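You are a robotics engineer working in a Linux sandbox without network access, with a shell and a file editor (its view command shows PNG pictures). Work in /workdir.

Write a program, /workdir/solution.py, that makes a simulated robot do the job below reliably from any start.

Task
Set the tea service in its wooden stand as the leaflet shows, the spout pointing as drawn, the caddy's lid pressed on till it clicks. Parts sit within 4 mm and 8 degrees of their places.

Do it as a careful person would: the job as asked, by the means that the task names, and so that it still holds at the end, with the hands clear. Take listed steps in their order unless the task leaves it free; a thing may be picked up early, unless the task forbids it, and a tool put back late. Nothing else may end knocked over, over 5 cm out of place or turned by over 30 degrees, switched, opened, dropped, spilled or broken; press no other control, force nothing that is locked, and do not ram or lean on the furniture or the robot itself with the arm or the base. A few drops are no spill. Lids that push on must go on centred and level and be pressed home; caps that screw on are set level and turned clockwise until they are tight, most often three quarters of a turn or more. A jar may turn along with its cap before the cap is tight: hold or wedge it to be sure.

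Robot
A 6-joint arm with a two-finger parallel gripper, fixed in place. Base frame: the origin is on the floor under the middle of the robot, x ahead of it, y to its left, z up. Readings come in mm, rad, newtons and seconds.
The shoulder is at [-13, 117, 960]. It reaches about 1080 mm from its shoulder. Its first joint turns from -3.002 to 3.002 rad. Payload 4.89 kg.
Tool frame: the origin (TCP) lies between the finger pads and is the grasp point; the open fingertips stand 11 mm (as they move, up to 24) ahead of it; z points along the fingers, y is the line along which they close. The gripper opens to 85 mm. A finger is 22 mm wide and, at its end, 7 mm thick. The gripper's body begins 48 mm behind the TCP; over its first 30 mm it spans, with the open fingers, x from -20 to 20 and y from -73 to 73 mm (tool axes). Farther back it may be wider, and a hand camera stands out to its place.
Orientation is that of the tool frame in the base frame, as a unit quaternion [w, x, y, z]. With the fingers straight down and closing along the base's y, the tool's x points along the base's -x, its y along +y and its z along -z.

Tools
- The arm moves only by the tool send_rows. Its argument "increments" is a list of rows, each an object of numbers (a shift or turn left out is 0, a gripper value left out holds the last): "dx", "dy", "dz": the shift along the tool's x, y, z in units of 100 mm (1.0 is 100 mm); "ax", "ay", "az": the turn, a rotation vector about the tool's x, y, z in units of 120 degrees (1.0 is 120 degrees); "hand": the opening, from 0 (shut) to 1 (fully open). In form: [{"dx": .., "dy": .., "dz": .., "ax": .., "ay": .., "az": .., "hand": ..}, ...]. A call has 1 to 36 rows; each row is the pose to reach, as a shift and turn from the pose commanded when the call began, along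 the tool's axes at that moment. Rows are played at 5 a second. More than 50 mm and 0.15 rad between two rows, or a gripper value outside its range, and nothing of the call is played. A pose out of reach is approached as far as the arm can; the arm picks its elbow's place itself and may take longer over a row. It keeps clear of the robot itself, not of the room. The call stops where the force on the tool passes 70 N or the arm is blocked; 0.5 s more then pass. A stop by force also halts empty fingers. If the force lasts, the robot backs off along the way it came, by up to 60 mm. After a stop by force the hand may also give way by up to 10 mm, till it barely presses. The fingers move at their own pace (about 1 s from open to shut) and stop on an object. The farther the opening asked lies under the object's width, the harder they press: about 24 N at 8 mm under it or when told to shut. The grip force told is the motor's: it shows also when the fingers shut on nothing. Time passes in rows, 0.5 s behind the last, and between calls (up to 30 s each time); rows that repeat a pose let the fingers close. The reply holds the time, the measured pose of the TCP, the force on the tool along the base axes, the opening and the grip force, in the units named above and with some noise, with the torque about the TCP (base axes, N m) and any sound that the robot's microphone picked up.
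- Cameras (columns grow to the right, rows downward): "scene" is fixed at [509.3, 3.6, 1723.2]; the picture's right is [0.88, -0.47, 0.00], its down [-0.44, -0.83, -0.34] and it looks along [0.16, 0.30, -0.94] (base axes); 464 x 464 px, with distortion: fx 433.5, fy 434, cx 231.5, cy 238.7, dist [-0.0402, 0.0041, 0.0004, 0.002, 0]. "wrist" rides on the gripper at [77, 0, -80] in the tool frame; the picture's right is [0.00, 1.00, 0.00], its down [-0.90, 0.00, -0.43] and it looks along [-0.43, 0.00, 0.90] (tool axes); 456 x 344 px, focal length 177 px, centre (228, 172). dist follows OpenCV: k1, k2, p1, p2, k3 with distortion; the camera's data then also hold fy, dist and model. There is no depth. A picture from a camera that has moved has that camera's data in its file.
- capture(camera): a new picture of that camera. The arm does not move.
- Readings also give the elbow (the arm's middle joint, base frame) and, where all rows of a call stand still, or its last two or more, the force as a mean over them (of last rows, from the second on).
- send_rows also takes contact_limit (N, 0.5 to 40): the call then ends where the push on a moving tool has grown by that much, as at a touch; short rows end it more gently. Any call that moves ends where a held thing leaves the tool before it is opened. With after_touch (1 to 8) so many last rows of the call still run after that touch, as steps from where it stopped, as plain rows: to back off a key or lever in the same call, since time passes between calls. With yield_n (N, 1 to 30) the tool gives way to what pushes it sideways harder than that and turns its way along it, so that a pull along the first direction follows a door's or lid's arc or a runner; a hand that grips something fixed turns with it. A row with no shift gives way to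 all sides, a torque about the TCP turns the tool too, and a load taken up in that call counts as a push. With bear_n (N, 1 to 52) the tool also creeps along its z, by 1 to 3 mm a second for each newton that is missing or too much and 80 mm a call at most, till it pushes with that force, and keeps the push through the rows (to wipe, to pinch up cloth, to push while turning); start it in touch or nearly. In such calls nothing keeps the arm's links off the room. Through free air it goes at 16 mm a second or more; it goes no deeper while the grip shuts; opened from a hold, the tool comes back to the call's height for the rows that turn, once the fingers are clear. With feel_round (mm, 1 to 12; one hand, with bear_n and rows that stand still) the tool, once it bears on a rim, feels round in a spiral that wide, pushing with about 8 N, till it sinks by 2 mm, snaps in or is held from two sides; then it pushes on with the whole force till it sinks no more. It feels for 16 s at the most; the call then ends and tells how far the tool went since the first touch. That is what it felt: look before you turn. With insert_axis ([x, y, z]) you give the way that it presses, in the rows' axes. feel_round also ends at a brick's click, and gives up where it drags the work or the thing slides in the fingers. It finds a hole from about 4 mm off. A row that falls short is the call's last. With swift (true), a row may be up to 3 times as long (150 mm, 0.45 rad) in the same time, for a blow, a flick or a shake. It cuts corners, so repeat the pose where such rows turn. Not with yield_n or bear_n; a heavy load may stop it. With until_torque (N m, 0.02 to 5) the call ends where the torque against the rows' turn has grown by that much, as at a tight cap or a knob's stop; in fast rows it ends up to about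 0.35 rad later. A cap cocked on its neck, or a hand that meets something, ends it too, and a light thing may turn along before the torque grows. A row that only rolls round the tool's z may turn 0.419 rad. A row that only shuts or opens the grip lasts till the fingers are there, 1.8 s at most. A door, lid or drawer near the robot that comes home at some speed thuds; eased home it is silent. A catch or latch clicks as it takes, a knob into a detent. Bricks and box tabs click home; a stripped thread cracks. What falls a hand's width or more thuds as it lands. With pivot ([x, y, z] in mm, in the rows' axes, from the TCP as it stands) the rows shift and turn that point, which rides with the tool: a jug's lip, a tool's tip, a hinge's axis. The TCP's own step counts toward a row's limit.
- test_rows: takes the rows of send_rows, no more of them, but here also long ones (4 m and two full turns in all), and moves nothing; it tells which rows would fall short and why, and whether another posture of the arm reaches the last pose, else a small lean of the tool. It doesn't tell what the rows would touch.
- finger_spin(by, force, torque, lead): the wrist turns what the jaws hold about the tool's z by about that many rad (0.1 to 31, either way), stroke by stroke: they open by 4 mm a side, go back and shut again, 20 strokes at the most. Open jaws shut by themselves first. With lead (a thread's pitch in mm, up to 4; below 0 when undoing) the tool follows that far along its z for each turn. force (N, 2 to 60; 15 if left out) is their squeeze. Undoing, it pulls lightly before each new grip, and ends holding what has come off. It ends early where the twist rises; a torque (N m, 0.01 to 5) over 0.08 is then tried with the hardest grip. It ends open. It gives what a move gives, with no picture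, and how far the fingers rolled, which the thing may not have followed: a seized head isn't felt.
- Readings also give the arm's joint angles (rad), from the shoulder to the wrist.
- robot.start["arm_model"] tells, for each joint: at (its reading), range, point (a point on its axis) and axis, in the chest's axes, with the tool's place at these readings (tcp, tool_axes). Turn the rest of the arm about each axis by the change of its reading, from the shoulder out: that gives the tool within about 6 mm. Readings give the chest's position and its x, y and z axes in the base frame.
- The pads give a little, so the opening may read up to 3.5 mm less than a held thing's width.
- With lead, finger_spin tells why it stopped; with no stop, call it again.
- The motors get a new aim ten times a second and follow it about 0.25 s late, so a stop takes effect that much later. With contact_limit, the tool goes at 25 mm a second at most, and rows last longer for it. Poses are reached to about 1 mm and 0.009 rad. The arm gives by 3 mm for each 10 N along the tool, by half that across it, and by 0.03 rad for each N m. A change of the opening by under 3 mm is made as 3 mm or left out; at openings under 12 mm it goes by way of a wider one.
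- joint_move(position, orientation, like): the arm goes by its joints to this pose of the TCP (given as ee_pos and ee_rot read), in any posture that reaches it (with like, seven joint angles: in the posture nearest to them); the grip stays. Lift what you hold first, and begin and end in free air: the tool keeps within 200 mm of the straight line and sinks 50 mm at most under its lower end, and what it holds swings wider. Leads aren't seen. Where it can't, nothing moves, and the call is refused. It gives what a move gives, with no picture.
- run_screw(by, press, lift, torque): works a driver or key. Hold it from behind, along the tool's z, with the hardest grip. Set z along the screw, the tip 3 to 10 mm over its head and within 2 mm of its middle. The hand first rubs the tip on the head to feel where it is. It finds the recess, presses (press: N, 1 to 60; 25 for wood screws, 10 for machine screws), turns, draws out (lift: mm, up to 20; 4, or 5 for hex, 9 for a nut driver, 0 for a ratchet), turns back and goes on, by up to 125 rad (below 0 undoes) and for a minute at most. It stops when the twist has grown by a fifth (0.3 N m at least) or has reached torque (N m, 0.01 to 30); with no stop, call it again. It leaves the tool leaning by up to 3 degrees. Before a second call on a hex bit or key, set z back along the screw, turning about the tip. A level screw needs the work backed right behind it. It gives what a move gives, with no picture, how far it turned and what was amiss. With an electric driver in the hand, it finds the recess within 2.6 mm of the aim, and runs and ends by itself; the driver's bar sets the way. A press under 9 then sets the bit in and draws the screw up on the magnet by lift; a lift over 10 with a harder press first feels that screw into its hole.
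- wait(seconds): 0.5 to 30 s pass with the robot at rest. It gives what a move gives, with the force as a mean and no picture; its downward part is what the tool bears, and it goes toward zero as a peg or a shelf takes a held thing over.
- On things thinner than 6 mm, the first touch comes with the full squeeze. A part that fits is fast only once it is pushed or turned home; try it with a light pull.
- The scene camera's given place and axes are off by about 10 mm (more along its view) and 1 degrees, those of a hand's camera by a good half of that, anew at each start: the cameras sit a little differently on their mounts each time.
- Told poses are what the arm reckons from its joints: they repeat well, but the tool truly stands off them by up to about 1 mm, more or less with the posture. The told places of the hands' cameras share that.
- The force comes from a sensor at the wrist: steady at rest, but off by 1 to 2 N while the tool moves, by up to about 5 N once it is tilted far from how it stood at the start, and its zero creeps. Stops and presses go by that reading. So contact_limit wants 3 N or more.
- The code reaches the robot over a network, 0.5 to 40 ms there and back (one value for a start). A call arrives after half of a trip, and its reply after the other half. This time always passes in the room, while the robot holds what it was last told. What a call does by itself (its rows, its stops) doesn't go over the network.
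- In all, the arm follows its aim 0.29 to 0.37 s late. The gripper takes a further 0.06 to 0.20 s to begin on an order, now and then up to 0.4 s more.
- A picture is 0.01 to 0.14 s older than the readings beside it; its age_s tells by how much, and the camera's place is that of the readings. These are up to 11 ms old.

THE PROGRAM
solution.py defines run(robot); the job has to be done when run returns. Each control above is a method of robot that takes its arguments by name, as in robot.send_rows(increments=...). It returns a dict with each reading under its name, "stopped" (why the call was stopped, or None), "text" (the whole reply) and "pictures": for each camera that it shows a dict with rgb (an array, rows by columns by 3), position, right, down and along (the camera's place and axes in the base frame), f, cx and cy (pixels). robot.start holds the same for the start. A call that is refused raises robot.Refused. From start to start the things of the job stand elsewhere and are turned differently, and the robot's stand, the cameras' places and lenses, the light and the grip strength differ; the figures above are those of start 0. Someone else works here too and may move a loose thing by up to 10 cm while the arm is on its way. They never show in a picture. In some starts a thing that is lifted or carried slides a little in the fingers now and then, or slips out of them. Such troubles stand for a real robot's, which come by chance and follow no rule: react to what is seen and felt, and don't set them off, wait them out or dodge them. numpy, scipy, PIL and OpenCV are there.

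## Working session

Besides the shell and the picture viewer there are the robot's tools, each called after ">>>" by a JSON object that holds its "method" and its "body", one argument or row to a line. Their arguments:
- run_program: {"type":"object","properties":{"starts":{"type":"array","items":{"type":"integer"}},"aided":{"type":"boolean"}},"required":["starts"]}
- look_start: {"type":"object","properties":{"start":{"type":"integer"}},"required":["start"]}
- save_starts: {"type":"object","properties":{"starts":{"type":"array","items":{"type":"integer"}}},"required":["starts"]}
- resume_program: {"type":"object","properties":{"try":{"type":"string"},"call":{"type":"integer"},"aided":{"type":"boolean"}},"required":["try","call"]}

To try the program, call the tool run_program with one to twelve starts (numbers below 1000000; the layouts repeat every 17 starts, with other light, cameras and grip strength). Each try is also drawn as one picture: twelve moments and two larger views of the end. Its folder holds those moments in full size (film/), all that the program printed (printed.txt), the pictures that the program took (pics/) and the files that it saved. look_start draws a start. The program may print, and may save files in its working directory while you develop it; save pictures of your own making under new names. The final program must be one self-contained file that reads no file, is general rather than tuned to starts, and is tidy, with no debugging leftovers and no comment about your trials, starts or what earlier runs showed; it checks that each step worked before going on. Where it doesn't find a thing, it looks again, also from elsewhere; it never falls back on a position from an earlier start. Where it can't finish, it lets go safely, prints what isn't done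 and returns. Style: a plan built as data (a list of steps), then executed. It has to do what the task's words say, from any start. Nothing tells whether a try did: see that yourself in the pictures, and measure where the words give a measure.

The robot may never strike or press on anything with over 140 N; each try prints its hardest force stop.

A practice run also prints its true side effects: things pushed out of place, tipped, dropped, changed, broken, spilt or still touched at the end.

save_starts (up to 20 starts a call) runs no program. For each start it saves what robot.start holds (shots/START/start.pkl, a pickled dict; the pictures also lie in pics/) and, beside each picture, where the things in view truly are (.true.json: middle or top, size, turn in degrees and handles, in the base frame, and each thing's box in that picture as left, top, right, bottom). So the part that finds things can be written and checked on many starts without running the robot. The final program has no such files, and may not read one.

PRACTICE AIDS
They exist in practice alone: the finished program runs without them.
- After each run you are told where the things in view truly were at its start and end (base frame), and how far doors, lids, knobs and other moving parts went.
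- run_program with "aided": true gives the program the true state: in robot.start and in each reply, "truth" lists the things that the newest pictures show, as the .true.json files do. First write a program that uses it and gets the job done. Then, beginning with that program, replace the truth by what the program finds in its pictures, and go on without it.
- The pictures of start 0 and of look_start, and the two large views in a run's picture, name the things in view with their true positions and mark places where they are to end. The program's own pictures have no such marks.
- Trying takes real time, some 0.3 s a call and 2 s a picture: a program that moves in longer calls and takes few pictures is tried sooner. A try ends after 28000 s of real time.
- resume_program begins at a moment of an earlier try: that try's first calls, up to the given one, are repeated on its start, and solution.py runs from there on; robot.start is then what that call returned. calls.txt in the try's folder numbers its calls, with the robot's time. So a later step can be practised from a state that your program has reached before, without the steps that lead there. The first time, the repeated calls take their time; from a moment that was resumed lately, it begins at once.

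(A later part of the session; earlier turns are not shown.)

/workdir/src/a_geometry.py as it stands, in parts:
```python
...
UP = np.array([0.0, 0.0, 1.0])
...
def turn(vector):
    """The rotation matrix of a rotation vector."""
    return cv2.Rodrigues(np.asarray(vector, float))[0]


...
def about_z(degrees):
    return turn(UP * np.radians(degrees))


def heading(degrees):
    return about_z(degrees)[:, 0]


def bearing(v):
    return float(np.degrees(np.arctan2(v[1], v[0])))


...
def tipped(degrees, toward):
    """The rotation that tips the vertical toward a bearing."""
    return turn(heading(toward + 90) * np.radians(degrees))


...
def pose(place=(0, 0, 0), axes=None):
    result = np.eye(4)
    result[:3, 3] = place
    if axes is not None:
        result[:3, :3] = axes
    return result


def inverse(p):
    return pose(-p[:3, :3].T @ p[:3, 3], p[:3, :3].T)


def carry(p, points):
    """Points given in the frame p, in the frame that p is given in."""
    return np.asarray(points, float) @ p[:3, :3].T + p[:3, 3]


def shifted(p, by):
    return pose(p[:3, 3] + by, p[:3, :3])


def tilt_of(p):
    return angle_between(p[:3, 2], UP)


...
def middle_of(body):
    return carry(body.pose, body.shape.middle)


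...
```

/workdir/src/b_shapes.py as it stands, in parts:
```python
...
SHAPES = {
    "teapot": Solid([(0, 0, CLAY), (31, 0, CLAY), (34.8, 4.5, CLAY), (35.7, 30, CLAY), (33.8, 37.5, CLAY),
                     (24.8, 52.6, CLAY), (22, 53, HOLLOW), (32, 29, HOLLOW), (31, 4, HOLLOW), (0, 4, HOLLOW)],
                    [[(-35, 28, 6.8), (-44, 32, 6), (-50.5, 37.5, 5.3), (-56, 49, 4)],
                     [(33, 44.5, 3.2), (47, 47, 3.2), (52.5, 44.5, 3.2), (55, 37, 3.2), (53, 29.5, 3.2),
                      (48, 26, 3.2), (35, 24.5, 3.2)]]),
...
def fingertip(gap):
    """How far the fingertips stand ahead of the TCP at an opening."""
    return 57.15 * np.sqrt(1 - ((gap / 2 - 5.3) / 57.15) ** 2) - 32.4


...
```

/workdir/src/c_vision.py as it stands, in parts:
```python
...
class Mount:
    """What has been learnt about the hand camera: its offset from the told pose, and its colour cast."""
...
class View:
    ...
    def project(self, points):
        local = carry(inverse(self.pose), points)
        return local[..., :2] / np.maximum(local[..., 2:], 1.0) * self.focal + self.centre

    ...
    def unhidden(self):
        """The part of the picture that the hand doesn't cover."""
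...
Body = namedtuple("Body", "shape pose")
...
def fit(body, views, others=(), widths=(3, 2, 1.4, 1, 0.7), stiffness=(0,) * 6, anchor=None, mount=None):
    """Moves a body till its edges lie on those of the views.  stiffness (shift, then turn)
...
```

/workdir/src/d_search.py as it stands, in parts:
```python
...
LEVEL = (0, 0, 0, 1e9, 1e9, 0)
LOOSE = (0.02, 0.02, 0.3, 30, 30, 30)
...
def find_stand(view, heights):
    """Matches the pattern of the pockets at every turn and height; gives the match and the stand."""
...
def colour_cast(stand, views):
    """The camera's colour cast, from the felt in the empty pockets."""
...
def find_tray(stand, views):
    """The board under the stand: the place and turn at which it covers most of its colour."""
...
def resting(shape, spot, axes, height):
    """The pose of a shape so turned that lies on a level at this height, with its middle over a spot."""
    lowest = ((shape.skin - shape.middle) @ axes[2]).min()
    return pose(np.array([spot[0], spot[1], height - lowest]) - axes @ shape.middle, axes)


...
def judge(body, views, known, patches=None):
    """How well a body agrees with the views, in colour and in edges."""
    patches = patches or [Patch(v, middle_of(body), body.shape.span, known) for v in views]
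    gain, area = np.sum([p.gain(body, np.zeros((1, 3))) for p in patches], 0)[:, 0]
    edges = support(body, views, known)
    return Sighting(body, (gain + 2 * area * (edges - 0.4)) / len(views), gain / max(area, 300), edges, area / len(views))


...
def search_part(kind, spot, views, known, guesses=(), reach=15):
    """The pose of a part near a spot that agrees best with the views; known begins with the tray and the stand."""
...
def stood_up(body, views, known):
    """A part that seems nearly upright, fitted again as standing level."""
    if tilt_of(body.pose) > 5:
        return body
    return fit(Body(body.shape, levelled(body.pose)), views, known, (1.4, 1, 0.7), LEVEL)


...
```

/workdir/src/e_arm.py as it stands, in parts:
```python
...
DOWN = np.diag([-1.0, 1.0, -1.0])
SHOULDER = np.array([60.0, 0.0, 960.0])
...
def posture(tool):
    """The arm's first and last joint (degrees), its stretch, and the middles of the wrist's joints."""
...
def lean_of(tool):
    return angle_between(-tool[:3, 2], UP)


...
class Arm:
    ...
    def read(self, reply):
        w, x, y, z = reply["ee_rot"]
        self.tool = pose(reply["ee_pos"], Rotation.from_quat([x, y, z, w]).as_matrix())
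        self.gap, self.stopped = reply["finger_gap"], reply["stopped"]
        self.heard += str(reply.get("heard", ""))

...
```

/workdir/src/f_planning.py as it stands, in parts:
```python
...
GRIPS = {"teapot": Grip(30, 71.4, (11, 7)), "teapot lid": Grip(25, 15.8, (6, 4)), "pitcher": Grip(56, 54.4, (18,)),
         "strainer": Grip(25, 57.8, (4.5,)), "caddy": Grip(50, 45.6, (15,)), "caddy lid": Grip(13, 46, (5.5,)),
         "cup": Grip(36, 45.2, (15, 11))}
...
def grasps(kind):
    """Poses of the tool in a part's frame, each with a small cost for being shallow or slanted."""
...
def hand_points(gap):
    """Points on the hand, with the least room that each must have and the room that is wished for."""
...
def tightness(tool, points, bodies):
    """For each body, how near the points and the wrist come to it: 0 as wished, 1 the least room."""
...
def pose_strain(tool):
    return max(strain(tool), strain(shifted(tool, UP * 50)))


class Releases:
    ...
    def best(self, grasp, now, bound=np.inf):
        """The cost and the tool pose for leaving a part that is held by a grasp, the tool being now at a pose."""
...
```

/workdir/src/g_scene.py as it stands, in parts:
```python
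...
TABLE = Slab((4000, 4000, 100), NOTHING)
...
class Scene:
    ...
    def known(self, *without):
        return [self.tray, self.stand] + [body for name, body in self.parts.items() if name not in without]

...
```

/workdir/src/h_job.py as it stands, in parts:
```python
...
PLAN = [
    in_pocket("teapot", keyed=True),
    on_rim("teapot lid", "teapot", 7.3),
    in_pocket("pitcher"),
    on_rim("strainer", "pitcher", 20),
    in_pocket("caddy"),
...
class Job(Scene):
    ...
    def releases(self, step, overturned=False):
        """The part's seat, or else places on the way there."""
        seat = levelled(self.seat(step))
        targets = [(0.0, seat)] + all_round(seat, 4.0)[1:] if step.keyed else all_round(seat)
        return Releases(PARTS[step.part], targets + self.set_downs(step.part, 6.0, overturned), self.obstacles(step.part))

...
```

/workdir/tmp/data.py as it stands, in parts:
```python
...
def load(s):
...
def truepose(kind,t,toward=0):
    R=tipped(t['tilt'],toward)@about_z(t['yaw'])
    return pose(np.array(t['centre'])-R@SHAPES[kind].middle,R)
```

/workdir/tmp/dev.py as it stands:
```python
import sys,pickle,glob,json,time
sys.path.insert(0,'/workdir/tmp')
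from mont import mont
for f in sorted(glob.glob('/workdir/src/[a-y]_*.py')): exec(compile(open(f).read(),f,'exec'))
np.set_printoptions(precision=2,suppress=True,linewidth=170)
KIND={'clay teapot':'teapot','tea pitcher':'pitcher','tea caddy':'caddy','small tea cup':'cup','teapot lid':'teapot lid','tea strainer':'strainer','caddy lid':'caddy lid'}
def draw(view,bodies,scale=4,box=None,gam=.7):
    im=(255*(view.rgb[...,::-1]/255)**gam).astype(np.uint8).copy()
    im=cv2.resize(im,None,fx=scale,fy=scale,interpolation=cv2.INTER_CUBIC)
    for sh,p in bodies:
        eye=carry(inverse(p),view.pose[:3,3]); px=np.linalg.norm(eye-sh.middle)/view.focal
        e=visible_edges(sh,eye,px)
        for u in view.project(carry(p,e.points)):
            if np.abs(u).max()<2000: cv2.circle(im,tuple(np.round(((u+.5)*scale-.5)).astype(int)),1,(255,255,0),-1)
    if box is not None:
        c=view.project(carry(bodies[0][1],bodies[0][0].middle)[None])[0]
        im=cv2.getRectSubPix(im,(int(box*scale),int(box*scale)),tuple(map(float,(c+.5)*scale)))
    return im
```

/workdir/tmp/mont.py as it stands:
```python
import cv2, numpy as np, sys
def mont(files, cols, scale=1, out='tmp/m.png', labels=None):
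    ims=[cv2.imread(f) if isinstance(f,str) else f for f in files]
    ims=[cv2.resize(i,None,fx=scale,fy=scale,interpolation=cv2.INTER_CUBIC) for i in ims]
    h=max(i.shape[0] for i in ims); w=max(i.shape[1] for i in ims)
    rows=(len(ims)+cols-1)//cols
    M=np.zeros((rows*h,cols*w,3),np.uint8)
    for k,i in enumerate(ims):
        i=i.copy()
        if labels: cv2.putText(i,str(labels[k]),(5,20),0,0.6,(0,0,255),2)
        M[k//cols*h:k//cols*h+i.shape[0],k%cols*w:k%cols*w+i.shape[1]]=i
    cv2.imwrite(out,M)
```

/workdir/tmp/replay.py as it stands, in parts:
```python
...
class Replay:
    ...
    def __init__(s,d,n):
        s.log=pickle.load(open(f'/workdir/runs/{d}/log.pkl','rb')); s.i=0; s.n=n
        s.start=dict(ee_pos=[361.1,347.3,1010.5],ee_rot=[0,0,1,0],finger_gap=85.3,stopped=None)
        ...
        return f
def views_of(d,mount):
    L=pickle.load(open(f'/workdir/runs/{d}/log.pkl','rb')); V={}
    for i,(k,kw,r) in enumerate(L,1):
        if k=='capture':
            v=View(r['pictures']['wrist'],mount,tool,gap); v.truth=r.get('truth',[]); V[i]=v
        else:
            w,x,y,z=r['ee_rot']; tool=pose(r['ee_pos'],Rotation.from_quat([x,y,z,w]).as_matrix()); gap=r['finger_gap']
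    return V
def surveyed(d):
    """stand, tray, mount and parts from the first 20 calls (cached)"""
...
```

View /workdir/runs/010_start14/film.png

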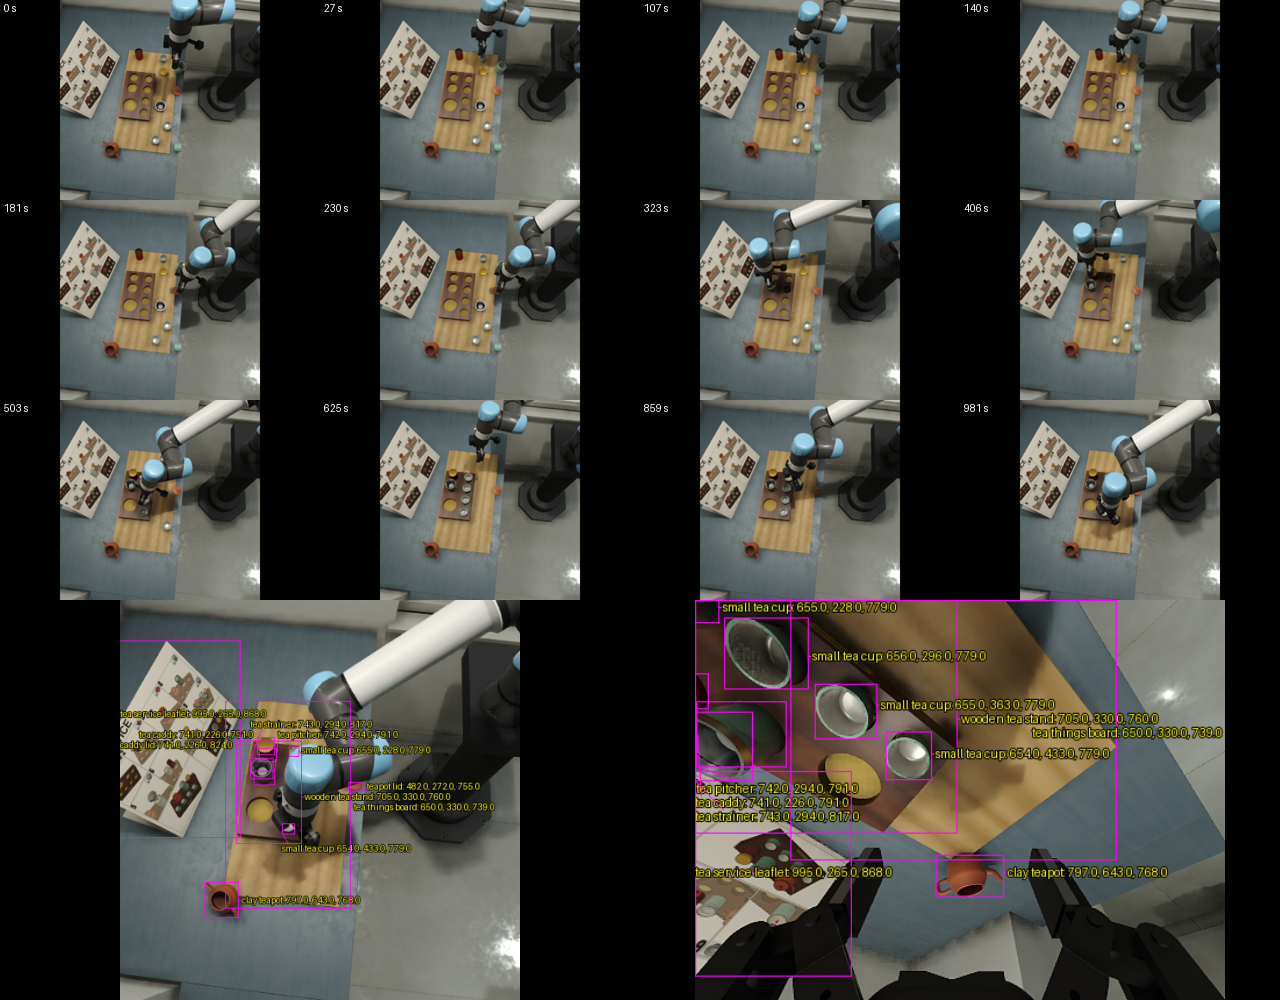

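```bash
cd /workdir && pkill -f replay.py; sleep 1; free -m; ls -la runs/010_start14/log.pkl; python - <<'EOF'
import re
s=open('/workdir/tmp/replay.py').read()
s=s.replace("def views_of(d,mount):","def views_of(d,mount,lo=0,hi=20):").replace("        if k=='capture':\n","        if k=='capture':\n            if not lo<=i<=hi: continue\n")
s=s.replace("s.log=pickle.load(open(f'/workdir/runs/{d}/log.pkl','rb')); s.i=0","s.log=pickle.load(open(f'/workdir/runs/{d}/log.pkl','rb'))[:n]; s.i=0")
open('/workdir/tmp/replay.py','w').write(s)
EOF
export OMP_NUM_THREADS=1 OPENBLAS_NUM_THREADS=1
(python tmp/replay.py 010_start14 010_start6 010_start5  > tmp/o1.txt 2>&1 &) ; timeout 500 python tmp/replay.py 010_start7 010_start9 009_start4; sleep 10; cat tmp/o1.txt
```

```text
               total        used        free      shared  buff/cache   available
Mem:            3984         349        3538          13         318        3635
Swap:              0           0           0
-rw-r--r-- 1 agent agent 133666580 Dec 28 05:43 runs/010_start14/log.pkl
010_start7 [('teapot', 2), ('pitcher', 1), ('teapot lid', 21), ('cup 1', 21), ('cup 2', 6), ('cup 3', 4), ('cup 4', 14), ('caddy', 2), ('caddy lid', 1), ('strainer', 2)]
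010_start9 [('teapot', 1), ('pitcher', 4), ('teapot lid', 3), ('cup 1', 14), ('cup 2', 5), ('cup 3', 88), ('cup 4', 2), ('caddy', 1), ('caddy lid', 1), ('strainer', 1)]
009_start4 [('teapot', 23), ('pitcher', 1), ('teapot lid', 3), ('cup 1', 4), ('cup 2', 3), ('cup 3', 3), ('cup 4', 2), ('caddy', 1), ('caddy lid', 1), ('strainer', 1)]
010_start14 [('teapot', 18), ('pitcher', 20), ('teapot lid', 21), ('cup 1', 86), ('cup 2', 7), ('cup 3', 4), ('cup 4', 6), ('caddy', 1), ('caddy lid', 1), ('strainer', 1)]
010_start6 [('teapot', 2), ('pitcher', 1), ('teapot lid', 4), ('cup 1', 7), ('cup 2', 2), ('cup 3', 1), ('cup 4', 16), ('caddy', 1), ('caddy lid', 2), ('strainer', 1)]
010_start5 [('teapot', 0), ('pitcher', 18), ('teapot lid', 4), ('cup 1', 1), ('cup 2', 1), ('cup 3', 86), ('cup 4', 1), ('caddy', 0), ('caddy lid', 0), ('strainer', 1)]
```

```bash
cd /workdir && rm -f runs/00[4-5]*/pics/* 2>/dev/null; df -h /workdir | tail -1; cat > tmp/g1.py <<'EOF'
exec(open('/workdir/tmp/replay.py').read().split("if __name__")[0])
from collections import Counter
for d in ('010_start14','010_start6'):
    job=surveyed(d); V=views_of(d,job.mount,21,25); vs=list(V.values())
    for v in vs: v.free=v.unhidden()
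    b=job.parts['teapot']
    s=search_part('teapot',middle_of(b),vs,job.known('teapot'),[b.pose]); b=job.parts['teapot']=stood_up(s.body,vs,job.known('teapot'))
    print(d,middle_of(b),tilt_of(b.pose),'toward',bearing(b.pose[:3,2]),'yaw',bearing(b.pose[:3,0]),'tray',job.tray.pose[:3,3],bearing(job.tray.pose[:3,0]))
    rel=job.releases(PLAN[0]); bodies=rel.bodies+[b]
    names=['tray','stand']+[n for n in job.parts if n!='teapot']+['table','leaflet','self']
    rows=[]
    for g,extra in grasps('teapot'):
        t=b.pose@g
        if pose_strain(t)==np.inf: continue
        tight=np.zeros(len(bodies))
        for gap,lift in ((76.4,0),(84.4,0),(84.4,15),(84.4,35)):
            tight=np.maximum(tight,tightness(shifted(t,UP*lift),hand_points(gap),bodies))
        rows.append((tight.max(),names[tight.argmax()],lean_of(g),lean_of(t),bearing(g[:3,1]),posture(t).stretch,pose_strain(t),extra,rel.best(g,t)[0] if tight.max()<1.3 else 0))
    print(len(rows))
    for r in sorted(rows)[:14]: print('  %.2f %s pitch %.0f lean %.0f yaw %.0f str %.0f strain %.1f extra %.1f rel %.1f'%r)
EOF
OMP_NUM_THREADS=1 python tmp/g1.py
```

```text
/dev/vda        252G  3.0G   79G   4% /
010_start14 [795.92 641.52 768.42] 14.771220124419084 toward 88.38809781710964 yaw -36.823628940055976 tray [649.55 329.37 743.92] 90.01911131120194
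76
  1.37 self pitch 36 lean 36 yaw -45 str 797 strain 3.8 extra 0.4 rel 0.0
  1.37 self pitch 36 lean 36 yaw 135 str 797 strain 3.3 extra 0.4 rel 0.0
  1.39 self pitch 48 lean 47 yaw -45 str 775 strain 3.5 extra 0.4 rel 0.0
  1.39 self pitch 48 lean 47 yaw 135 str 775 strain 2.9 extra 0.4 rel 0.0
  1.45 self pitch 36 lean 36 yaw -45 str 798 strain 3.9 extra 0.0 rel 0.0
  1.45 self pitch 36 lean 36 yaw 135 str 798 strain 3.4 extra 0.0 rel 0.0
  1.61 self pitch 48 lean 47 yaw -45 str 777 strain 3.6 extra 0.0 rel 0.0
  1.61 self pitch 48 lean 47 yaw 135 str 777 strain 3.0 extra 0.0 rel 0.0
  1.64 tray pitch 60 lean 59 yaw 135 str 769 strain 3.8 extra 0.4 rel 0.0
  1.65 self pitch 36 lean 33 yaw 150 str 781 strain 1.9 extra 0.0 rel 0.0
  1.67 tray pitch 60 lean 59 yaw 135 str 771 strain 3.9 extra 0.0 rel 0.0
  1.69 self pitch 48 lean 33 yaw -150 str 771 strain 1.4 extra 0.4 rel 0.0
  1.69 self pitch 48 lean 33 yaw 30 str 771 strain 1.7 extra 0.4 rel 0.0
  1.71 self pitch 72 lean 58 yaw -165 str 724 strain 3.8 extra 0.4 rel 0.0
010_start6 [835.04 565.06 770.62] 9.035490975690211e-06 toward 58.276499892491174 yaw -83.43981446400221 tray [701.99 319.9  743.68] 93.8364051890584
118
  1.03 leaflet pitch 24 lean 24 yaw -135 str 758 strain 0.7 extra 0.4 rel 0.9
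  1.03 leaflet pitch 24 lean 24 yaw 45 str 758 strain 1.2 extra 0.4 rel 1.4
  1.14 self pitch 24 lean 24 yaw -150 str 755 strain 0.6 extra 0.4 rel 0.9
  1.21 self pitch 36 lean 36 yaw -135 str 724 strain 1.5 extra 0.4 rel 2.5
  1.21 self pitch 36 lean 36 yaw 45 str 724 strain 2.0 extra 0.4 rel 2.9
  1.28 self pitch 24 lean 24 yaw -150 str 757 strain 0.6 extra 0.0 rel 6.6
  1.35 self pitch 48 lean 48 yaw 45 str 706 strain 3.1 extra 0.0 rel 0.0
  1.38 self pitch 48 lean 48 yaw 45 str 703 strain 3.1 extra 0.4 rel 0.0
  1.45 self pitch 36 lean 36 yaw -135 str 726 strain 1.5 extra 0.0 rel 0.0
  1.45 self pitch 36 lean 36 yaw 45 str 726 strain 2.0 extra 0.0 rel 0.0
  1.48 stand pitch 60 lean 60 yaw 45 str 699 strain 4.6 extra 0.4 rel 0.0
  1.53 stand pitch 60 lean 60 yaw 45 str 703 strain 4.6 extra 0.0 rel 0.0
  1.60 leaflet pitch 24 lean 24 yaw -135 str 759 strain 0.7 extra 0.0 rel 0.0
  1.60 leaflet pitch 24 lean 24 yaw 45 str 759 strain 1.2 extra 0.0 rel 0.0
```

```bash
cd /workdir && cat > tmp/g2.py <<'EOF'
import json,glob,numpy as np
for s in list(range(17))+[31,23,47]:
    T=json.load(open(glob.glob(f'shots/{s}/pics/*scene.true.json')[0]))
    T=T['things'] if isinstance(T,dict) and 'things' in T else T
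    g=lambda n:[t for t in T if n in t['name']]
    if s==0: print(g('leaflet'))
    tp=g('clay teapot'); b=g('board')[0]; l=g('leaflet')
    c=np.array(b['centre']); a=np.radians(b['yaw']); R=np.array([[np.cos(a),-np.sin(a),0],[np.sin(a),np.cos(a),0],[0,0,1]])
    o='%d board %s %s'%(s,c,b['yaw'])
    if tp:
        p=np.array(tp[0]['centre']); d=p[:2]-[60,0]
        o+=' teapot dist %.0f relyaw %.0f tilt %s local %s'%(np.linalg.norm(d),(tp[0]['yaw']-np.degrees(np.arctan2(d[1],d[0]))+90)%180-90,tp[0].get('tilt'),(R.T@(p-c)).round()[:2])
    if l: o+=' leaflet %s %s %s'%((R.T@(l[0]['centre']-c)).round(),l[0]['yaw']-b['yaw'],l[0]['size'])
    print(o)
EOF
python tmp/g2.py
```

```text
[]Traceback (most recent call last):
  File "/workdir/tmp/g2.py", line 7, in <module>
    tp=g('clay teapot'); b=g('board')[0]; l=g('leaflet')
                           ~~~~~~~~~~^^^
IndexError: list index out of range
```

```bash
cd /workdir && ls shots/0/pics; python -c "
import json;print(str(json.load(open('shots/0/pics/000_scene.true.json')))[:900])"
```

```text
000_scene.json
000_scene.png
000_scene.true.json
000_wrist.json
000_wrist.png
000_wrist.true.json
{'time_s': 0.0, 'things': [{'name': 'wooden tea stand', 'centre': [805.0, 280.0, 760.0], 'size': [280.0, 170.0, 32.0], 'yaw': -90.0, 'tilt': 0, 'foot_top_z': [744.0, 776.0], 'box': [226, 157, 347, 287]}, {'name': 'clay teapot', 'centre': [886.0, 541.0, 771.0], 'size': [123.0, 70.0, 53.0], 'yaw': -166.0, 'tilt': 0, 'foot_top_z': [744.0, 797.0], 'box': [244, 103, 279, 138]}, {'name': 'tea pitcher', 'centre': [788.0, 21.0, 775.0], 'size': [55.0, 54.0, 62.0], 'yaw': 151.0, 'tilt': 0, 'foot_top_z': [744.0, 806.0], 'box': [323, 301, 354, 329]}, {'name': 'tea caddy', 'centre': [897.0, 80.0, 775.0], 'size': [46.0, 46.0, 62.0], 'yaw': -53.0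, 'tilt': 0, 'foot_top_z': [744.0, 806.0], 'box': [350, 258, 378, 284]}, {'name': 'small tea cup', 'centre': [735.0, 500.0, 763.0], 'size': [46.0, 45.0, 38.0], 'yaw': -90.0, 'tilt': 0, 'foot_top_z': [744.0, 782.0], 'box': [208, 148, 226, 169]}, {'name': 'small 
```

```bash
cd /workdir && cat > tmp/g2.py <<'EOF'
import json,glob,numpy as np,pickle
for d in sorted(glob.glob('runs/00[79]_*')+glob.glob('runs/010_*')+glob.glob('runs/006_*'),key=lambda d:(int(d.split('start')[1])%17,d)):
    L=pickle.load(open(d+'/log.pkl','rb'))
    if isinstance(L,dict): T=[t for l in L['log'][:10] for t in l['truth']]
    else: T=[t for k,kw,r in L[:20] for t in r.get('truth',[])]
    del L
    g=lambda n:[t for t in T if n in t['name']]
    tp=g('clay teapot'); b=g('board')[0]; l=g('leaflet')
    c=np.array(b['centre']); a=np.radians(b['yaw']); R=np.array([[np.cos(a),-np.sin(a),0],[np.sin(a),np.cos(a),0],[0,0,1]])
    o='%s board %s %s'%(d[5:],c[:2],b['yaw'])
    if tp:
        p=np.array(tp[0]['centre']); e=p[:2]-[60,0]
        o+=' pot d %.0f relyaw %.0f tilt %s local %s'%(np.linalg.norm(e),(tp[0]['yaw']-np.degrees(np.arctan2(e[1],e[0]))+90)%180-90,tp[0].get('tilt'),(R.T@(p-c)).round()[:2])
    if l: o+=' leaflet %s %s %s'%((R.T@(l[0]['centre']-c)).round(),l[0]['yaw']-b['yaw'],l[0]['size'])
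    print(o)
EOF
python tmp/g2.py
```

```text
007_start0 board [750. 280.] -90.0 pot d 987 relyaw -19 tilt 0 local [-261.  136.] leaflet [ 52. 335. 129.] -13.0 [420.0, 193.0, 265.0]
009_start1 board [750. 280.] -90.0 pot d 970 relyaw 56 tilt 0 local [-262.  114.] leaflet [-56. 313. 129.] 2.0 [420.0, 193.0, 265.0]
006_start19 board [699. 275.] -90.0 pot d 878 relyaw 55 tilt 0 local [-230.   79.] leaflet [-12. 328. 129.] 7.0 [420.0, 193.0, 265.0]
009_start2 board [699. 275.] -90.0 pot d 878 relyaw 55 tilt 0 local [-230.   79.] leaflet [-12. 328. 129.] 7.0 [420.0, 193.0, 265.0]
006_start20 board [700. 280.] -90.0 pot d 977 relyaw 21 tilt 18 local [-308.  140.] leaflet [ 53. 362. 129.] -15.0 [420.0, 193.0, 265.0]
009_start3 board [700. 280.] -90.0 pot d 977 relyaw 21 tilt 18 local [-308.  140.] leaflet [ 53. 362. 129.] -15.0 [420.0, 193.0, 265.0]
006_start21 board [607. 340.] -92.0 pot d 945 relyaw -76 tilt 18 local [-308.  135.] leaflet [ 75. 324. 129.] 12.0 [420.0, 193.0, 265.0]
009_start4 board [607. 340.] -92.0 pot d 945 relyaw -76 tilt 18 local [-308.  135.] leaflet [ 75. 324. 129.] 12.0 [420.0, 193.0, 265.0]
006_start22 board [763.  68.] -88.0 pot d 860 relyaw -9 tilt 0 local [-249.  104.] leaflet [ 11. 348. 129.] -1.0 [420.0, 193.0, 265.0]
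010_start5 board [763.  68.] -88.0 pot d 860 relyaw -9 tilt 0 local [-249.  104.] leaflet [ 11. 348. 129.] -1.0 [420.0, 193.0, 265.0]
010_start6 board [702. 320.] -86.0 pot d 959 relyaw 60 tilt 0 local [-235.  150.] leaflet [-16. 356. 129.] -6.0 [420.0, 193.0, 265.0]
006_start24 board [721. 286.] -89.0 pot d 939 relyaw 37 tilt 0 local [-233.  124.] leaflet [-23. 306. 129.] 2.0 [420.0, 193.0, 265.0]
010_start7 board [721. 286.] -89.0 pot d 939 relyaw 37 tilt 0 local [-233.  124.] leaflet [-23. 306. 129.] 2.0 [420.0, 193.0, 265.0]
010_start8 board [700. 330.] -90.0 pot d 968 relyaw 84 tilt 0 local [-262.  126.] leaflet [ 67. 337. 129.] 8.0 [420.0, 193.0, 265.0]
006_start26 board [700. 230.] -90.0 pot d 854 relyaw 57 tilt 0 local [-229.   80.] leaflet [-83. 343. 129.] -11.0 [420.0, 193.0, 265.0]
010_start9 board [700. 230.] -90.0 pot d 854 relyaw 57 tilt 0 local [-229.   80.] leaflet [-83. 343. 129.] -11.0 [420.0, 193.0, 265.0]
006_start27 board [700. 330.] -90.0 pot d 960 relyaw 85 tilt 0 local [-230.  140.] leaflet [110. 346. 129.] -3.0 [420.0, 193.0, 265.0]
010_start10 board [700. 330.] -90.0 pot d 960 relyaw 85 tilt 0 local [-230.  140.] leaflet [110. 346. 129.] -3.0 [420.0, 193.0, 265.0]
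010_start11 board [650. 230.] -90.0 pot d 854 relyaw 55 tilt 0 local [-240.  123.] leaflet [ 22. 356. 129.] 2.0 [420.0, 193.0, 265.0]
006_start12 board [700. 330.] -90.0 pot d 993 relyaw 24 tilt 0 local [-280.  143.] leaflet [-33. 365. 129.] -3.0 [420.0, 193.0, 265.0]
010_start12 board [700. 330.] -90.0 pot d 993 relyaw 24 tilt 0 local [-280.  143.] leaflet [-33. 365. 129.] -3.0 [420.0, 193.0, 265.0]
006_start30 board [762. 200.] -91.0 pot d 973 relyaw -45 tilt 0 local [-281.  141.] leaflet [ 74. 331. 129.] 5.0 [420.0, 193.0, 265.0]
010_start13 board [762. 200.] -91.0 pot d 973 relyaw -45 tilt 0 local [-281.  141.] leaflet [ 74. 331. 129.] 5.0 [420.0, 193.0, 265.0]
006_start31 board [650. 330.] -90.0 pot d 977 relyaw -77 tilt 15 local [-312.  146.] leaflet [ 65. 345. 129.] -12.0 [420.0, 193.0, 265.0]
010_start14 board [650. 330.] -90.0 pot d 977 relyaw -77 tilt 15 local [-312.  146.] leaflet [ 65. 345. 129.] -12.0 [420.0, 193.0, 265.0]
006_start15 board [755. 338.] -91.0 pot d 988 relyaw 66 tilt 0 local [-246.   99.] leaflet [102. 299. 129.] -2.0 [420.0, 193.0, 265.0]
010_start15 board [755. 338.] -91.0 pot d 988 relyaw 66 tilt 0 local [-246.   99.] leaflet [102. 299. 129.] -2.0 [420.0, 193.0, 265.0]
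006_start33 board [750. 330.] -90.0 pot d 952 relyaw 54 tilt 0 local [-229.   80.] leaflet [-62. 357. 129.] 12.0 [420.0, 193.0, 265.0]
010_start16 board [750. 330.] -90.0 pot d 952 relyaw 54 tilt 0 local [-229.   80.] leaflet [-62. 357. 129.] 12.0 [420.0, 193.0, 265.0]
```

```bash
cd /workdir && cat > tmp/g3.py <<'EOF'
exec(open('/workdir/tmp/dev.py').read())
def G(kind,ys,ps,rolls):
    level,width,depths=GRIPS[kind]
    for pitch in np.arange(-72,73,ps):
        for depth in depths:
            for yaw in np.arange(0,360,ys):
                for roll in rolls:
                    axes=about_z(yaw)@turn([np.radians(roll),0,0])@turn([0,np.radians(pitch),0])@DOWN
                    yield pose(UP*level-axes[:,2]*(fingertip(width)-depth),axes),(pitch,depth,yaw,roll)
sh=SHAPES['teapot']; table=Body(TABLE,pose((0,0,735)))
for tilt,toward in ((0,0),(16,88),(16,0)):
  for rel in (60,75,90,-75,-60):
    out=[]
    for opt in ((15,12,(0,)),(5,6,(0,)),(7.5,8,(0,-10,10))):
        p=resting(sh,SHOULDER+980*heading(41),tipped(tilt,toward)@about_z(41+rel),735 if tilt else 744)
        b=Body(sh,p)
        C=sorted(((posture(p@g).stretch,i,g,n) for i,(g,n) in enumerate(G('teapot',*opt)) if lean_of(p@g)<64 and abs(posture(p@g).roll)<165),key=lambda c:c[0])
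        def ok(t):
            for gap,lift in ((76.4,0),(84.4,0),(84.4,15),(84.4,35)):
                if tightness(shifted(t,UP*lift),hand_points(gap),[b,Body(TABLE,pose((0,0,735 if tilt else 744)))]).max()>1: return False
            return True
        c=next((c for c in C if ok(p@c[2])),None)
        out.append('%.0f %s'%(c[0],tuple(map(float,c[3]))))
    print(tilt,toward,rel,out,flush=True)
EOF
OMP_NUM_THREADS=1 python tmp/g3.py
```

```text
0 0 60 ['738 (-48.0, 7.0, 330.0, 0.0)', '735 (54.0, 7.0, 150.0, 0.0)', '738 (-48.0, 7.0, 330.0, 0.0)']
0 0 75 ['761 (-48.0, 7.0, 330.0, 0.0)', '758 (54.0, 7.0, 150.0, 0.0)', '761 (-48.0, 7.0, 330.0, 0.0)']
0 0 90 ['788 (-24.0, 7.0, 300.0, 0.0)', '787 (-30.0, 7.0, 230.0, 0.0)', '771 (24.0, 7.0, 120.0, 10.0)']
0 0 -75 ['773 (-48.0, 7.0, 30.0, 0.0)', '773 (-48.0, 7.0, 30.0, 0.0)', '770 (-24.0, 7.0, 52.5, 10.0)']
0 0 -60 ['747 (-48.0, 7.0, 30.0, 0.0)', '745 (54.0, 7.0, 210.0, 0.0)', '747 (-48.0, 7.0, 30.0, 0.0)']
16 88 60 ['758 (-48.0, 7.0, 330.0, 0.0)', '746 (54.0, 7.0, 150.0, 0.0)', '758 (-48.0, 7.0, 330.0, 0.0)']
16 88 75 ['785 (-48.0, 7.0, 330.0, 0.0)', '774 (-54.0, 7.0, 330.0, 0.0)', '785 (-48.0, 7.0, 330.0, 0.0)']
16 88 90 ['823 (-48.0, 7.0, 330.0, 0.0)', '814 (-54.0, 7.0, 330.0, 0.0)', '812 (-24.0, 7.0, 300.0, -10.0)']
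16 88 -75 ['803 (-48.0, 7.0, 30.0, 0.0)', '800 (54.0, 7.0, 210.0, 0.0)', '803 (-48.0, 7.0, 30.0, 0.0)']
16 88 -60 ['775 (-48.0, 7.0, 30.0, 0.0)', '768 (-54.0, 7.0, 30.0, 0.0)', '775 (-48.0, 7.0, 30.0, 0.0)']
16 0 60 ['766 (-48.0, 7.0, 330.0, 0.0)', '755 (-54.0, 7.0, 330.0, 0.0)', '766 (-48.0, 7.0, 330.0, 0.0)']
16 0 75 ['793 (-48.0, 7.0, 330.0, 0.0)', '783 (-54.0, 7.0, 330.0, 0.0)', '793 (-48.0, 7.0, 330.0, 0.0)']
16 0 90 ['815 (72.0, 7.0, 30.0, 0.0)', '815 (-66.0, 7.0, 210.0, 0.0)', '815 (-64.0, 7.0, 210.0, 0.0)']
16 0 -75 ['793 (-48.0, 7.0, 30.0, 0.0)', '784 (54.0, 7.0, 210.0, 0.0)', '793 (-48.0, 7.0, 30.0, 0.0)']
16 0 -60 ['765 (-48.0, 7.0, 30.0, 0.0)', '755 (-54.0, 7.0, 30.0, 0.0)', '765 (-48.0, 7.0, 30.0, 0.0)']
```

```bash
cd /workdir && cat > tmp/g4.py <<'EOF'
exec(open('/workdir/tmp/replay.py').read().split("if __name__")[0])
ims=[]
for d,lo,hi in (('010_start7',40,43),('010_start14',91,94)):
    job=surveyed(d); vs=list(views_of(d,job.mount,lo,hi).values())
    b=job.parts['teapot lid']; K=job.known('teapot lid')
    s=search_part('teapot lid',middle_of(b),vs,K,[b.pose])
    s2=judge(fit(b,vs,K,(2.5,1.6,1,.7),LOOSE),vs,K)
    print([t for t in vs[0].truth if t['name']=='teapot lid'])
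    for x in (s,s2): print(middle_of(x.body),tilt_of(x.body.pose),x[1:], carry(x.body.pose,x.body.shape.skin)[:,2].min())
    for v in vs:
        ims+=[draw(v,[x.body],5,70) for x in (s,s2)]
mont(ims,4,'tmp/v.png') if 0 else cv2.imwrite('tmp/v.png',np.vstack([np.hstack(ims[:4]),np.hstack(ims[4:])]))
EOF
OMP_NUM_THREADS=1 python tmp/g4.py
```

```text
[{'name': 'teapot lid', 'centre': [555.0, 247.0, 755.0], 'size': [54.0, 54.0, 29.0], 'yaw': 83.0, 'tilt': 19, 'foot_top_z': [731.0, 779.0]}]
[558.33 246.2  745.53] 159.96255570870647 (np.float64(3707.0247747777944), np.float64(0.9443979181795038), 0.7444669970531562, np.float64(2269.6089795918365)) 730.2332343759879
[555.27 246.42 754.94] 17.69565130636862 (np.float64(3501.861089532381), np.float64(0.9601130203716017), 0.7734824778404953, np.float64(2051.377346938775)) 734.6842362444789
[{'name': 'teapot lid', 'centre': [483.0, 272.0, 755.0], 'size': [54.0, 54.0, 29.0], 'yaw': -70.0, 'tilt': 19, 'foot_top_z': [730.0, 780.0]}]
[486.   271.32 744.66] 159.84945097010942 (np.float64(3846.9486173343507), np.float64(0.9788838970375476), 0.7746670274435784, np.float64(2225.9626530612245)) 729.3302928292642
[482.79 271.8  754.17] 18.548449941142113 (np.float64(3568.369156183316), np.float64(0.9760284241524793), 0.7910875100873466, np.float64(2029.5541836734692)) 733.7309177480688
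```

View /workdir/tmp/v.png

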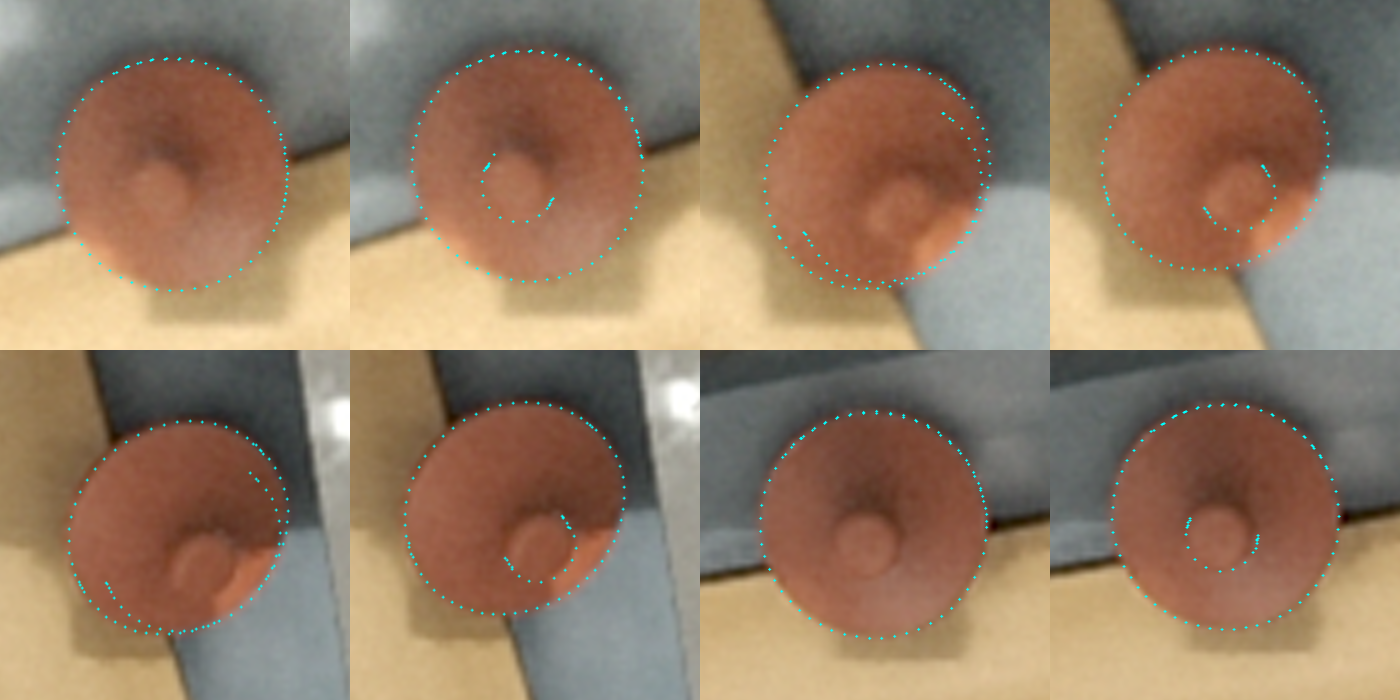

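```bash
cd /workdir && for s in 6 7 9 14; do echo == $s; grep -E -B1 -A3 'UNSURE' runs/010_start$s/printed.txt | cut -c1-210; done; echo; grep -h SLID runs/009*/printed.txt runs/010*/printed.txt | cut -c1-170
```

```text
== 6
   grasp pitch 0 pick lean 0 roll 8 str 667 crowd 1.6 | put lean 0 roll 5 cost 0.0 cpu 1.6
! UNSURE #188   in hand gap 44.3 moved [-3.5  0.  -1.8] turn [-0.   2.8  0. ] c0.60 e0.52 err [-0.2  0.2 -7.8] truetilt 0
   stand moved 0.9 [ 0.7 -0.2  0. ] e0.74
#190   let go off seat [-0.3  0.2 -5.2] gap 44.3
#196 t380 measure cup 1 True at [700.3 422.8 779.5] tilt 2 c0.88 e0.77 err [ 0.3 -0.2  0.5] truetilt 0 SEAT [-0.4 -0.1  0.7] yaw 0
== 7
== 9
   grasp pitch 0 pick lean 9 roll 40 str 684 crowd 1.5 | put lean 0 roll 41 cost 0.0 cpu 1.3
! UNSURE #215   in hand gap 45.6 moved [ 0.4 -0.  -0. ] turn [ 0.   6.  -0.2] c0.71 e0.57 err [ 1.3  0.4 -0.8] truetilt 9
   stand moved 0.5 [ 0.5 -0.1  0. ] e0.77
! UNSURE #219   in hand gap 45.6 moved [-0.6 -0.   0.1] turn [ 0.   5.  -0.1] c0.72 e0.53 err [ 1.5  0.  -0.2] truetilt 9
   stand moved 0.5 [0.3 0.  0. ] e0.77
!     #222 {'bear_n': 10, 'feel_round': 5} at [851.8, 243.2, 808.6] F [-0.1, 0.4, 2.1] gap 45.6 stopped in row 7: it sank and bears again, or is held from two sides; the commanded pose is now the measured o {'t
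! UNSURE #225   in hand gap 45.6 moved [-0. -0.  0.] turn [ 0.   6.  -0.2] c0.71 e0.54 err [ 1.6  0.3 -0.8] truetilt 8
   stand moved 0.5 [0.4 0.1 0. ] e0.77
!     #228 {'bear_n': 10, 'feel_round': 5} at [849.9, 243.3, 806.5] F [-4.9, -4.3, 10.5] gap 45.6 None {'the tool went since the first touch': [-1.6, 0.0, -1.9]}
#229   let go off seat [0.4 0.3 0. ] gap 45.6
== 14

! SLID #183   in hand gap 44.4 moved [-0.1 -0.  -2.5] turn [-0.1  0.1  0. ] c0.66 e0.78 err [ 0.1  0.6 -0.8] truetilt 1
! SLID #32   in hand gap 70.8 moved [ 2.1 -0.  -1. ] turn [-0.  -0.7  0.5] c0.89 e0.73 err [-1.   1.9  1.9] truetilt 0
! SLID #190   in hand gap 58.0 moved [ 0.  -0.1  4.3] turn [-0.  -0.1 -0. ] c0.25 e0.74 err [-0.  -0.2  0.7] truetilt 0
! SLID #31   in hand gap 71.3 moved [ 1.6  0.  -1.3] turn [-0.1 -1.2 -0.2] c0.89 e0.75 err [-0.6 -0.3  1.4] truetilt 0
! SLID #255   in hand gap 45.5 moved [ 1.3  0.  -1.6] turn [-0.2  8.5  0.7] c0.77 e0.65 err [-1.5 -1.1  0.7] truetilt 7
! SLID #308   in hand gap 45.5 moved [ 2.5 -0.   2.9] turn [-0.1 10.5  0.3] c0.84 e0.74 err [ 0.  -1.1 -0.4] truetilt 9
! SLID #329   in hand gap 45.2 moved [0.5 0.  9.5] turn [-0.  -0.1 -0. ] c0.81 e0.69 err [-0.6 -0.9  1.9] truetilt 2
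! SLID #32   in hand gap 71.6 moved [ 1.5 -0.1 -2.3] turn [-0.  -0.4 -0.1] c0.88 e0.78 err [-0.2  1.4  2.2] truetilt 0
! SLID #246   in hand gap 44.8 moved [-0.9 -0.  -2. ] turn [-0.   1.5  0.3] c0.86 e0.74 err [ 0.8  0.5 -0.7] truetilt 1
```

```bash
cd /workdir && cat > tmp/g5.py <<'EOF'
exec(open('/workdir/tmp/replay.py').read().split("if __name__")[0])
ims=[]
for d,n in (('010_start6',188),('010_start9',215),('010_start5',None)):
    job=surveyed(d)
    if n is None:
        import re; n=int(re.findall(r'#(\d+)   in hand',open(f'runs/{d}/printed.txt').read())[-1])
    v=views_of(d,job.mount,n,n)[n]
    t=min([t for t in v.truth if 'cup' in t['name']],key=lambda t:np.linalg.norm(t['centre']-v.tool[:3,3]))
    print(d,t,carry(inverse(v.tool),t['centre']),lean_of(v.tool))
    ims.append(draw(v,[Body(SHAPES['cup'],truepose('cup',t))],4,130,.6)); ims.append(draw(v,[Body(SHAPES['cup'],truepose('cup',t))][:1],4,130,.6)*0+cv2.getRectSubPix(draw(v,[],4,None,.6),(520,520),tuple(map(float,(v.project(np.array(t['centre'])[None])[0]+.5)*4))))
cv2.imwrite('tmp/v.png',np.vstack([np.hstack(ims[0::2]),np.hstack(ims[1::2])]))
EOF
OMP_NUM_THREADS=1 python tmp/g5.py
```

```text
010_start6 {'name': 'small tea cup', 'centre': [700.0, 422.0, 817.0], 'size': [46.0, 45.0, 38.0], 'yaw': -135.0, 'tilt': 0, 'foot_top_z': [798.0, 837.0]} [-0.6  -0.22 16.5 ] 0.2292869321042863Traceback (most recent call last):
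  File "/workdir/tmp/g5.py", line 10, in <module>
    ims.append(draw(v,[Body(SHAPES['cup'],truepose('cup',t))],4,130,.6)); ims.append(draw(v,[Body(SHAPES['cup'],truepose('cup',t))][:1],4,130,.6)*0+cv2.getRectSubPix(draw(v,[],4,None,.6),(520,520),tuple(map(float,(v.project(np.array(t['centre'])[None])[0]+.5)*4))))
                                          ^^^^^^^^
NameError: name 'truepose' is not defined
```

View /workdir/tmp/v.png

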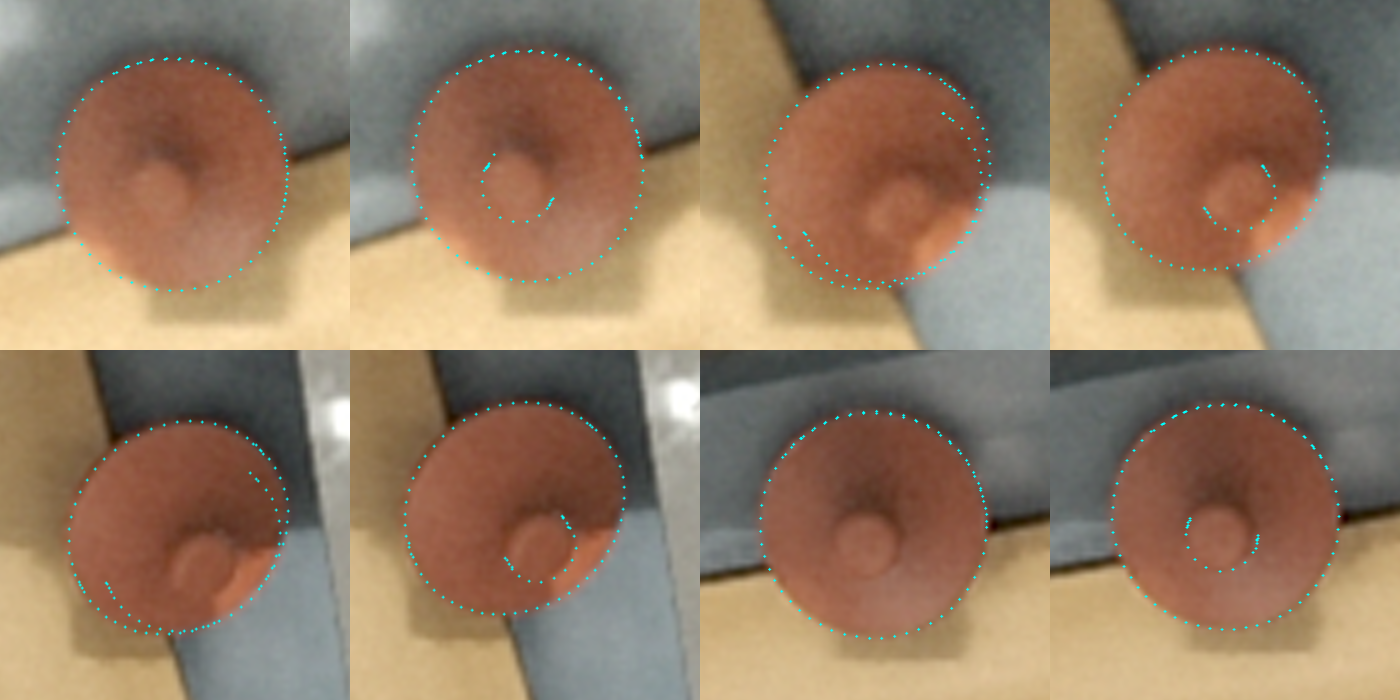

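```bash
cd /workdir && cat > tmp/mkhand.py <<'EOF'
exec(open('/workdir/tmp/replay.py').read().split("if __name__")[0])
import re,os
def calibrated(d):
    m=Mount(); V=views_of(d,m,0,16); vs=[V[i] for i in sorted(V)]
    st=fit(find_stand(vs[0],[776])[1],vs[:1],widths=(3,2,1.4,1),stiffness=LEVEL)
    for k in (3,8): st=fit(st,vs[:k],(),(6,4,3,2,1.4,1,.7),LEVEL,mount=m)
    for v in vs: v.free=v.unhidden()
    m.cast=colour_cast(st,vs); return m,st,find_tray(st,vs)
for d in sys.argv[1:]:
    m,st,tr=calibrated(d); L=pickle.load(open(f'runs/{d}/log.pkl','rb')); out=[]
    txt=open(f'runs/{d}/printed.txt').read()
    def shot(n):
        r=L[n-1][2]; q=next(l[2] for l in L[:n-1][::-1] if l[0]!='capture'); w,x,y,z=q['ee_rot']
        return dict(pic=r['pictures']['wrist'],tool=pose(q['ee_pos'],Rotation.from_quat([x,y,z,w]).as_matrix()),gap=q['finger_gap'],truth=r['truth'])
    hand=[dict(n=int(n),**shot(int(n))) for n in re.findall(r'#(\d+)   in hand',txt)]
    meas=[dict(n=int(n),name=name,shots=[shot(int(n)-2),shot(int(n))]) for n,name in re.findall(r'#(\d+) t\d+ measure (.*?) (?:True|False)',txt) if L[int(n)-3][0]=='capture']
    survey=[shot(n) for n in range(1,21) if L[n-1][0]=='capture']
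    pickle.dump(dict(d=d,error=m.error,cast=m.cast,stand=st.pose,tray=tr.pose,hand=hand,meas=meas,survey=survey),open(f'tmp/cache/h_{d}.pkl','wb')); print(d,len(hand),len(meas),flush=True)
    del L
EOF
export OMP_NUM_THREADS=1 OPENBLAS_NUM_THREADS=1
python tmp/mkhand.py $(cd runs; ls -d 009_* 010_start{5,6,7,8}) > tmp/o1.txt 2>&1 & python tmp/mkhand.py $(cd runs; ls -d 010_start9 010_start1?); wait; cat tmp/o1.txt
```

```text
010_start10 10 24
010_start11 11 23
010_start12 10 23
010_start13 10 21
010_start14 9 59
010_start15 11 24
010_start16 10 21
010_start9 15 22
009_start1 10 21
009_start2 10 21
009_start3 11 21
009_start4 10 21
010_start5 11 21
010_start6 10 24
010_start7 15 50
010_start8 10 23
```

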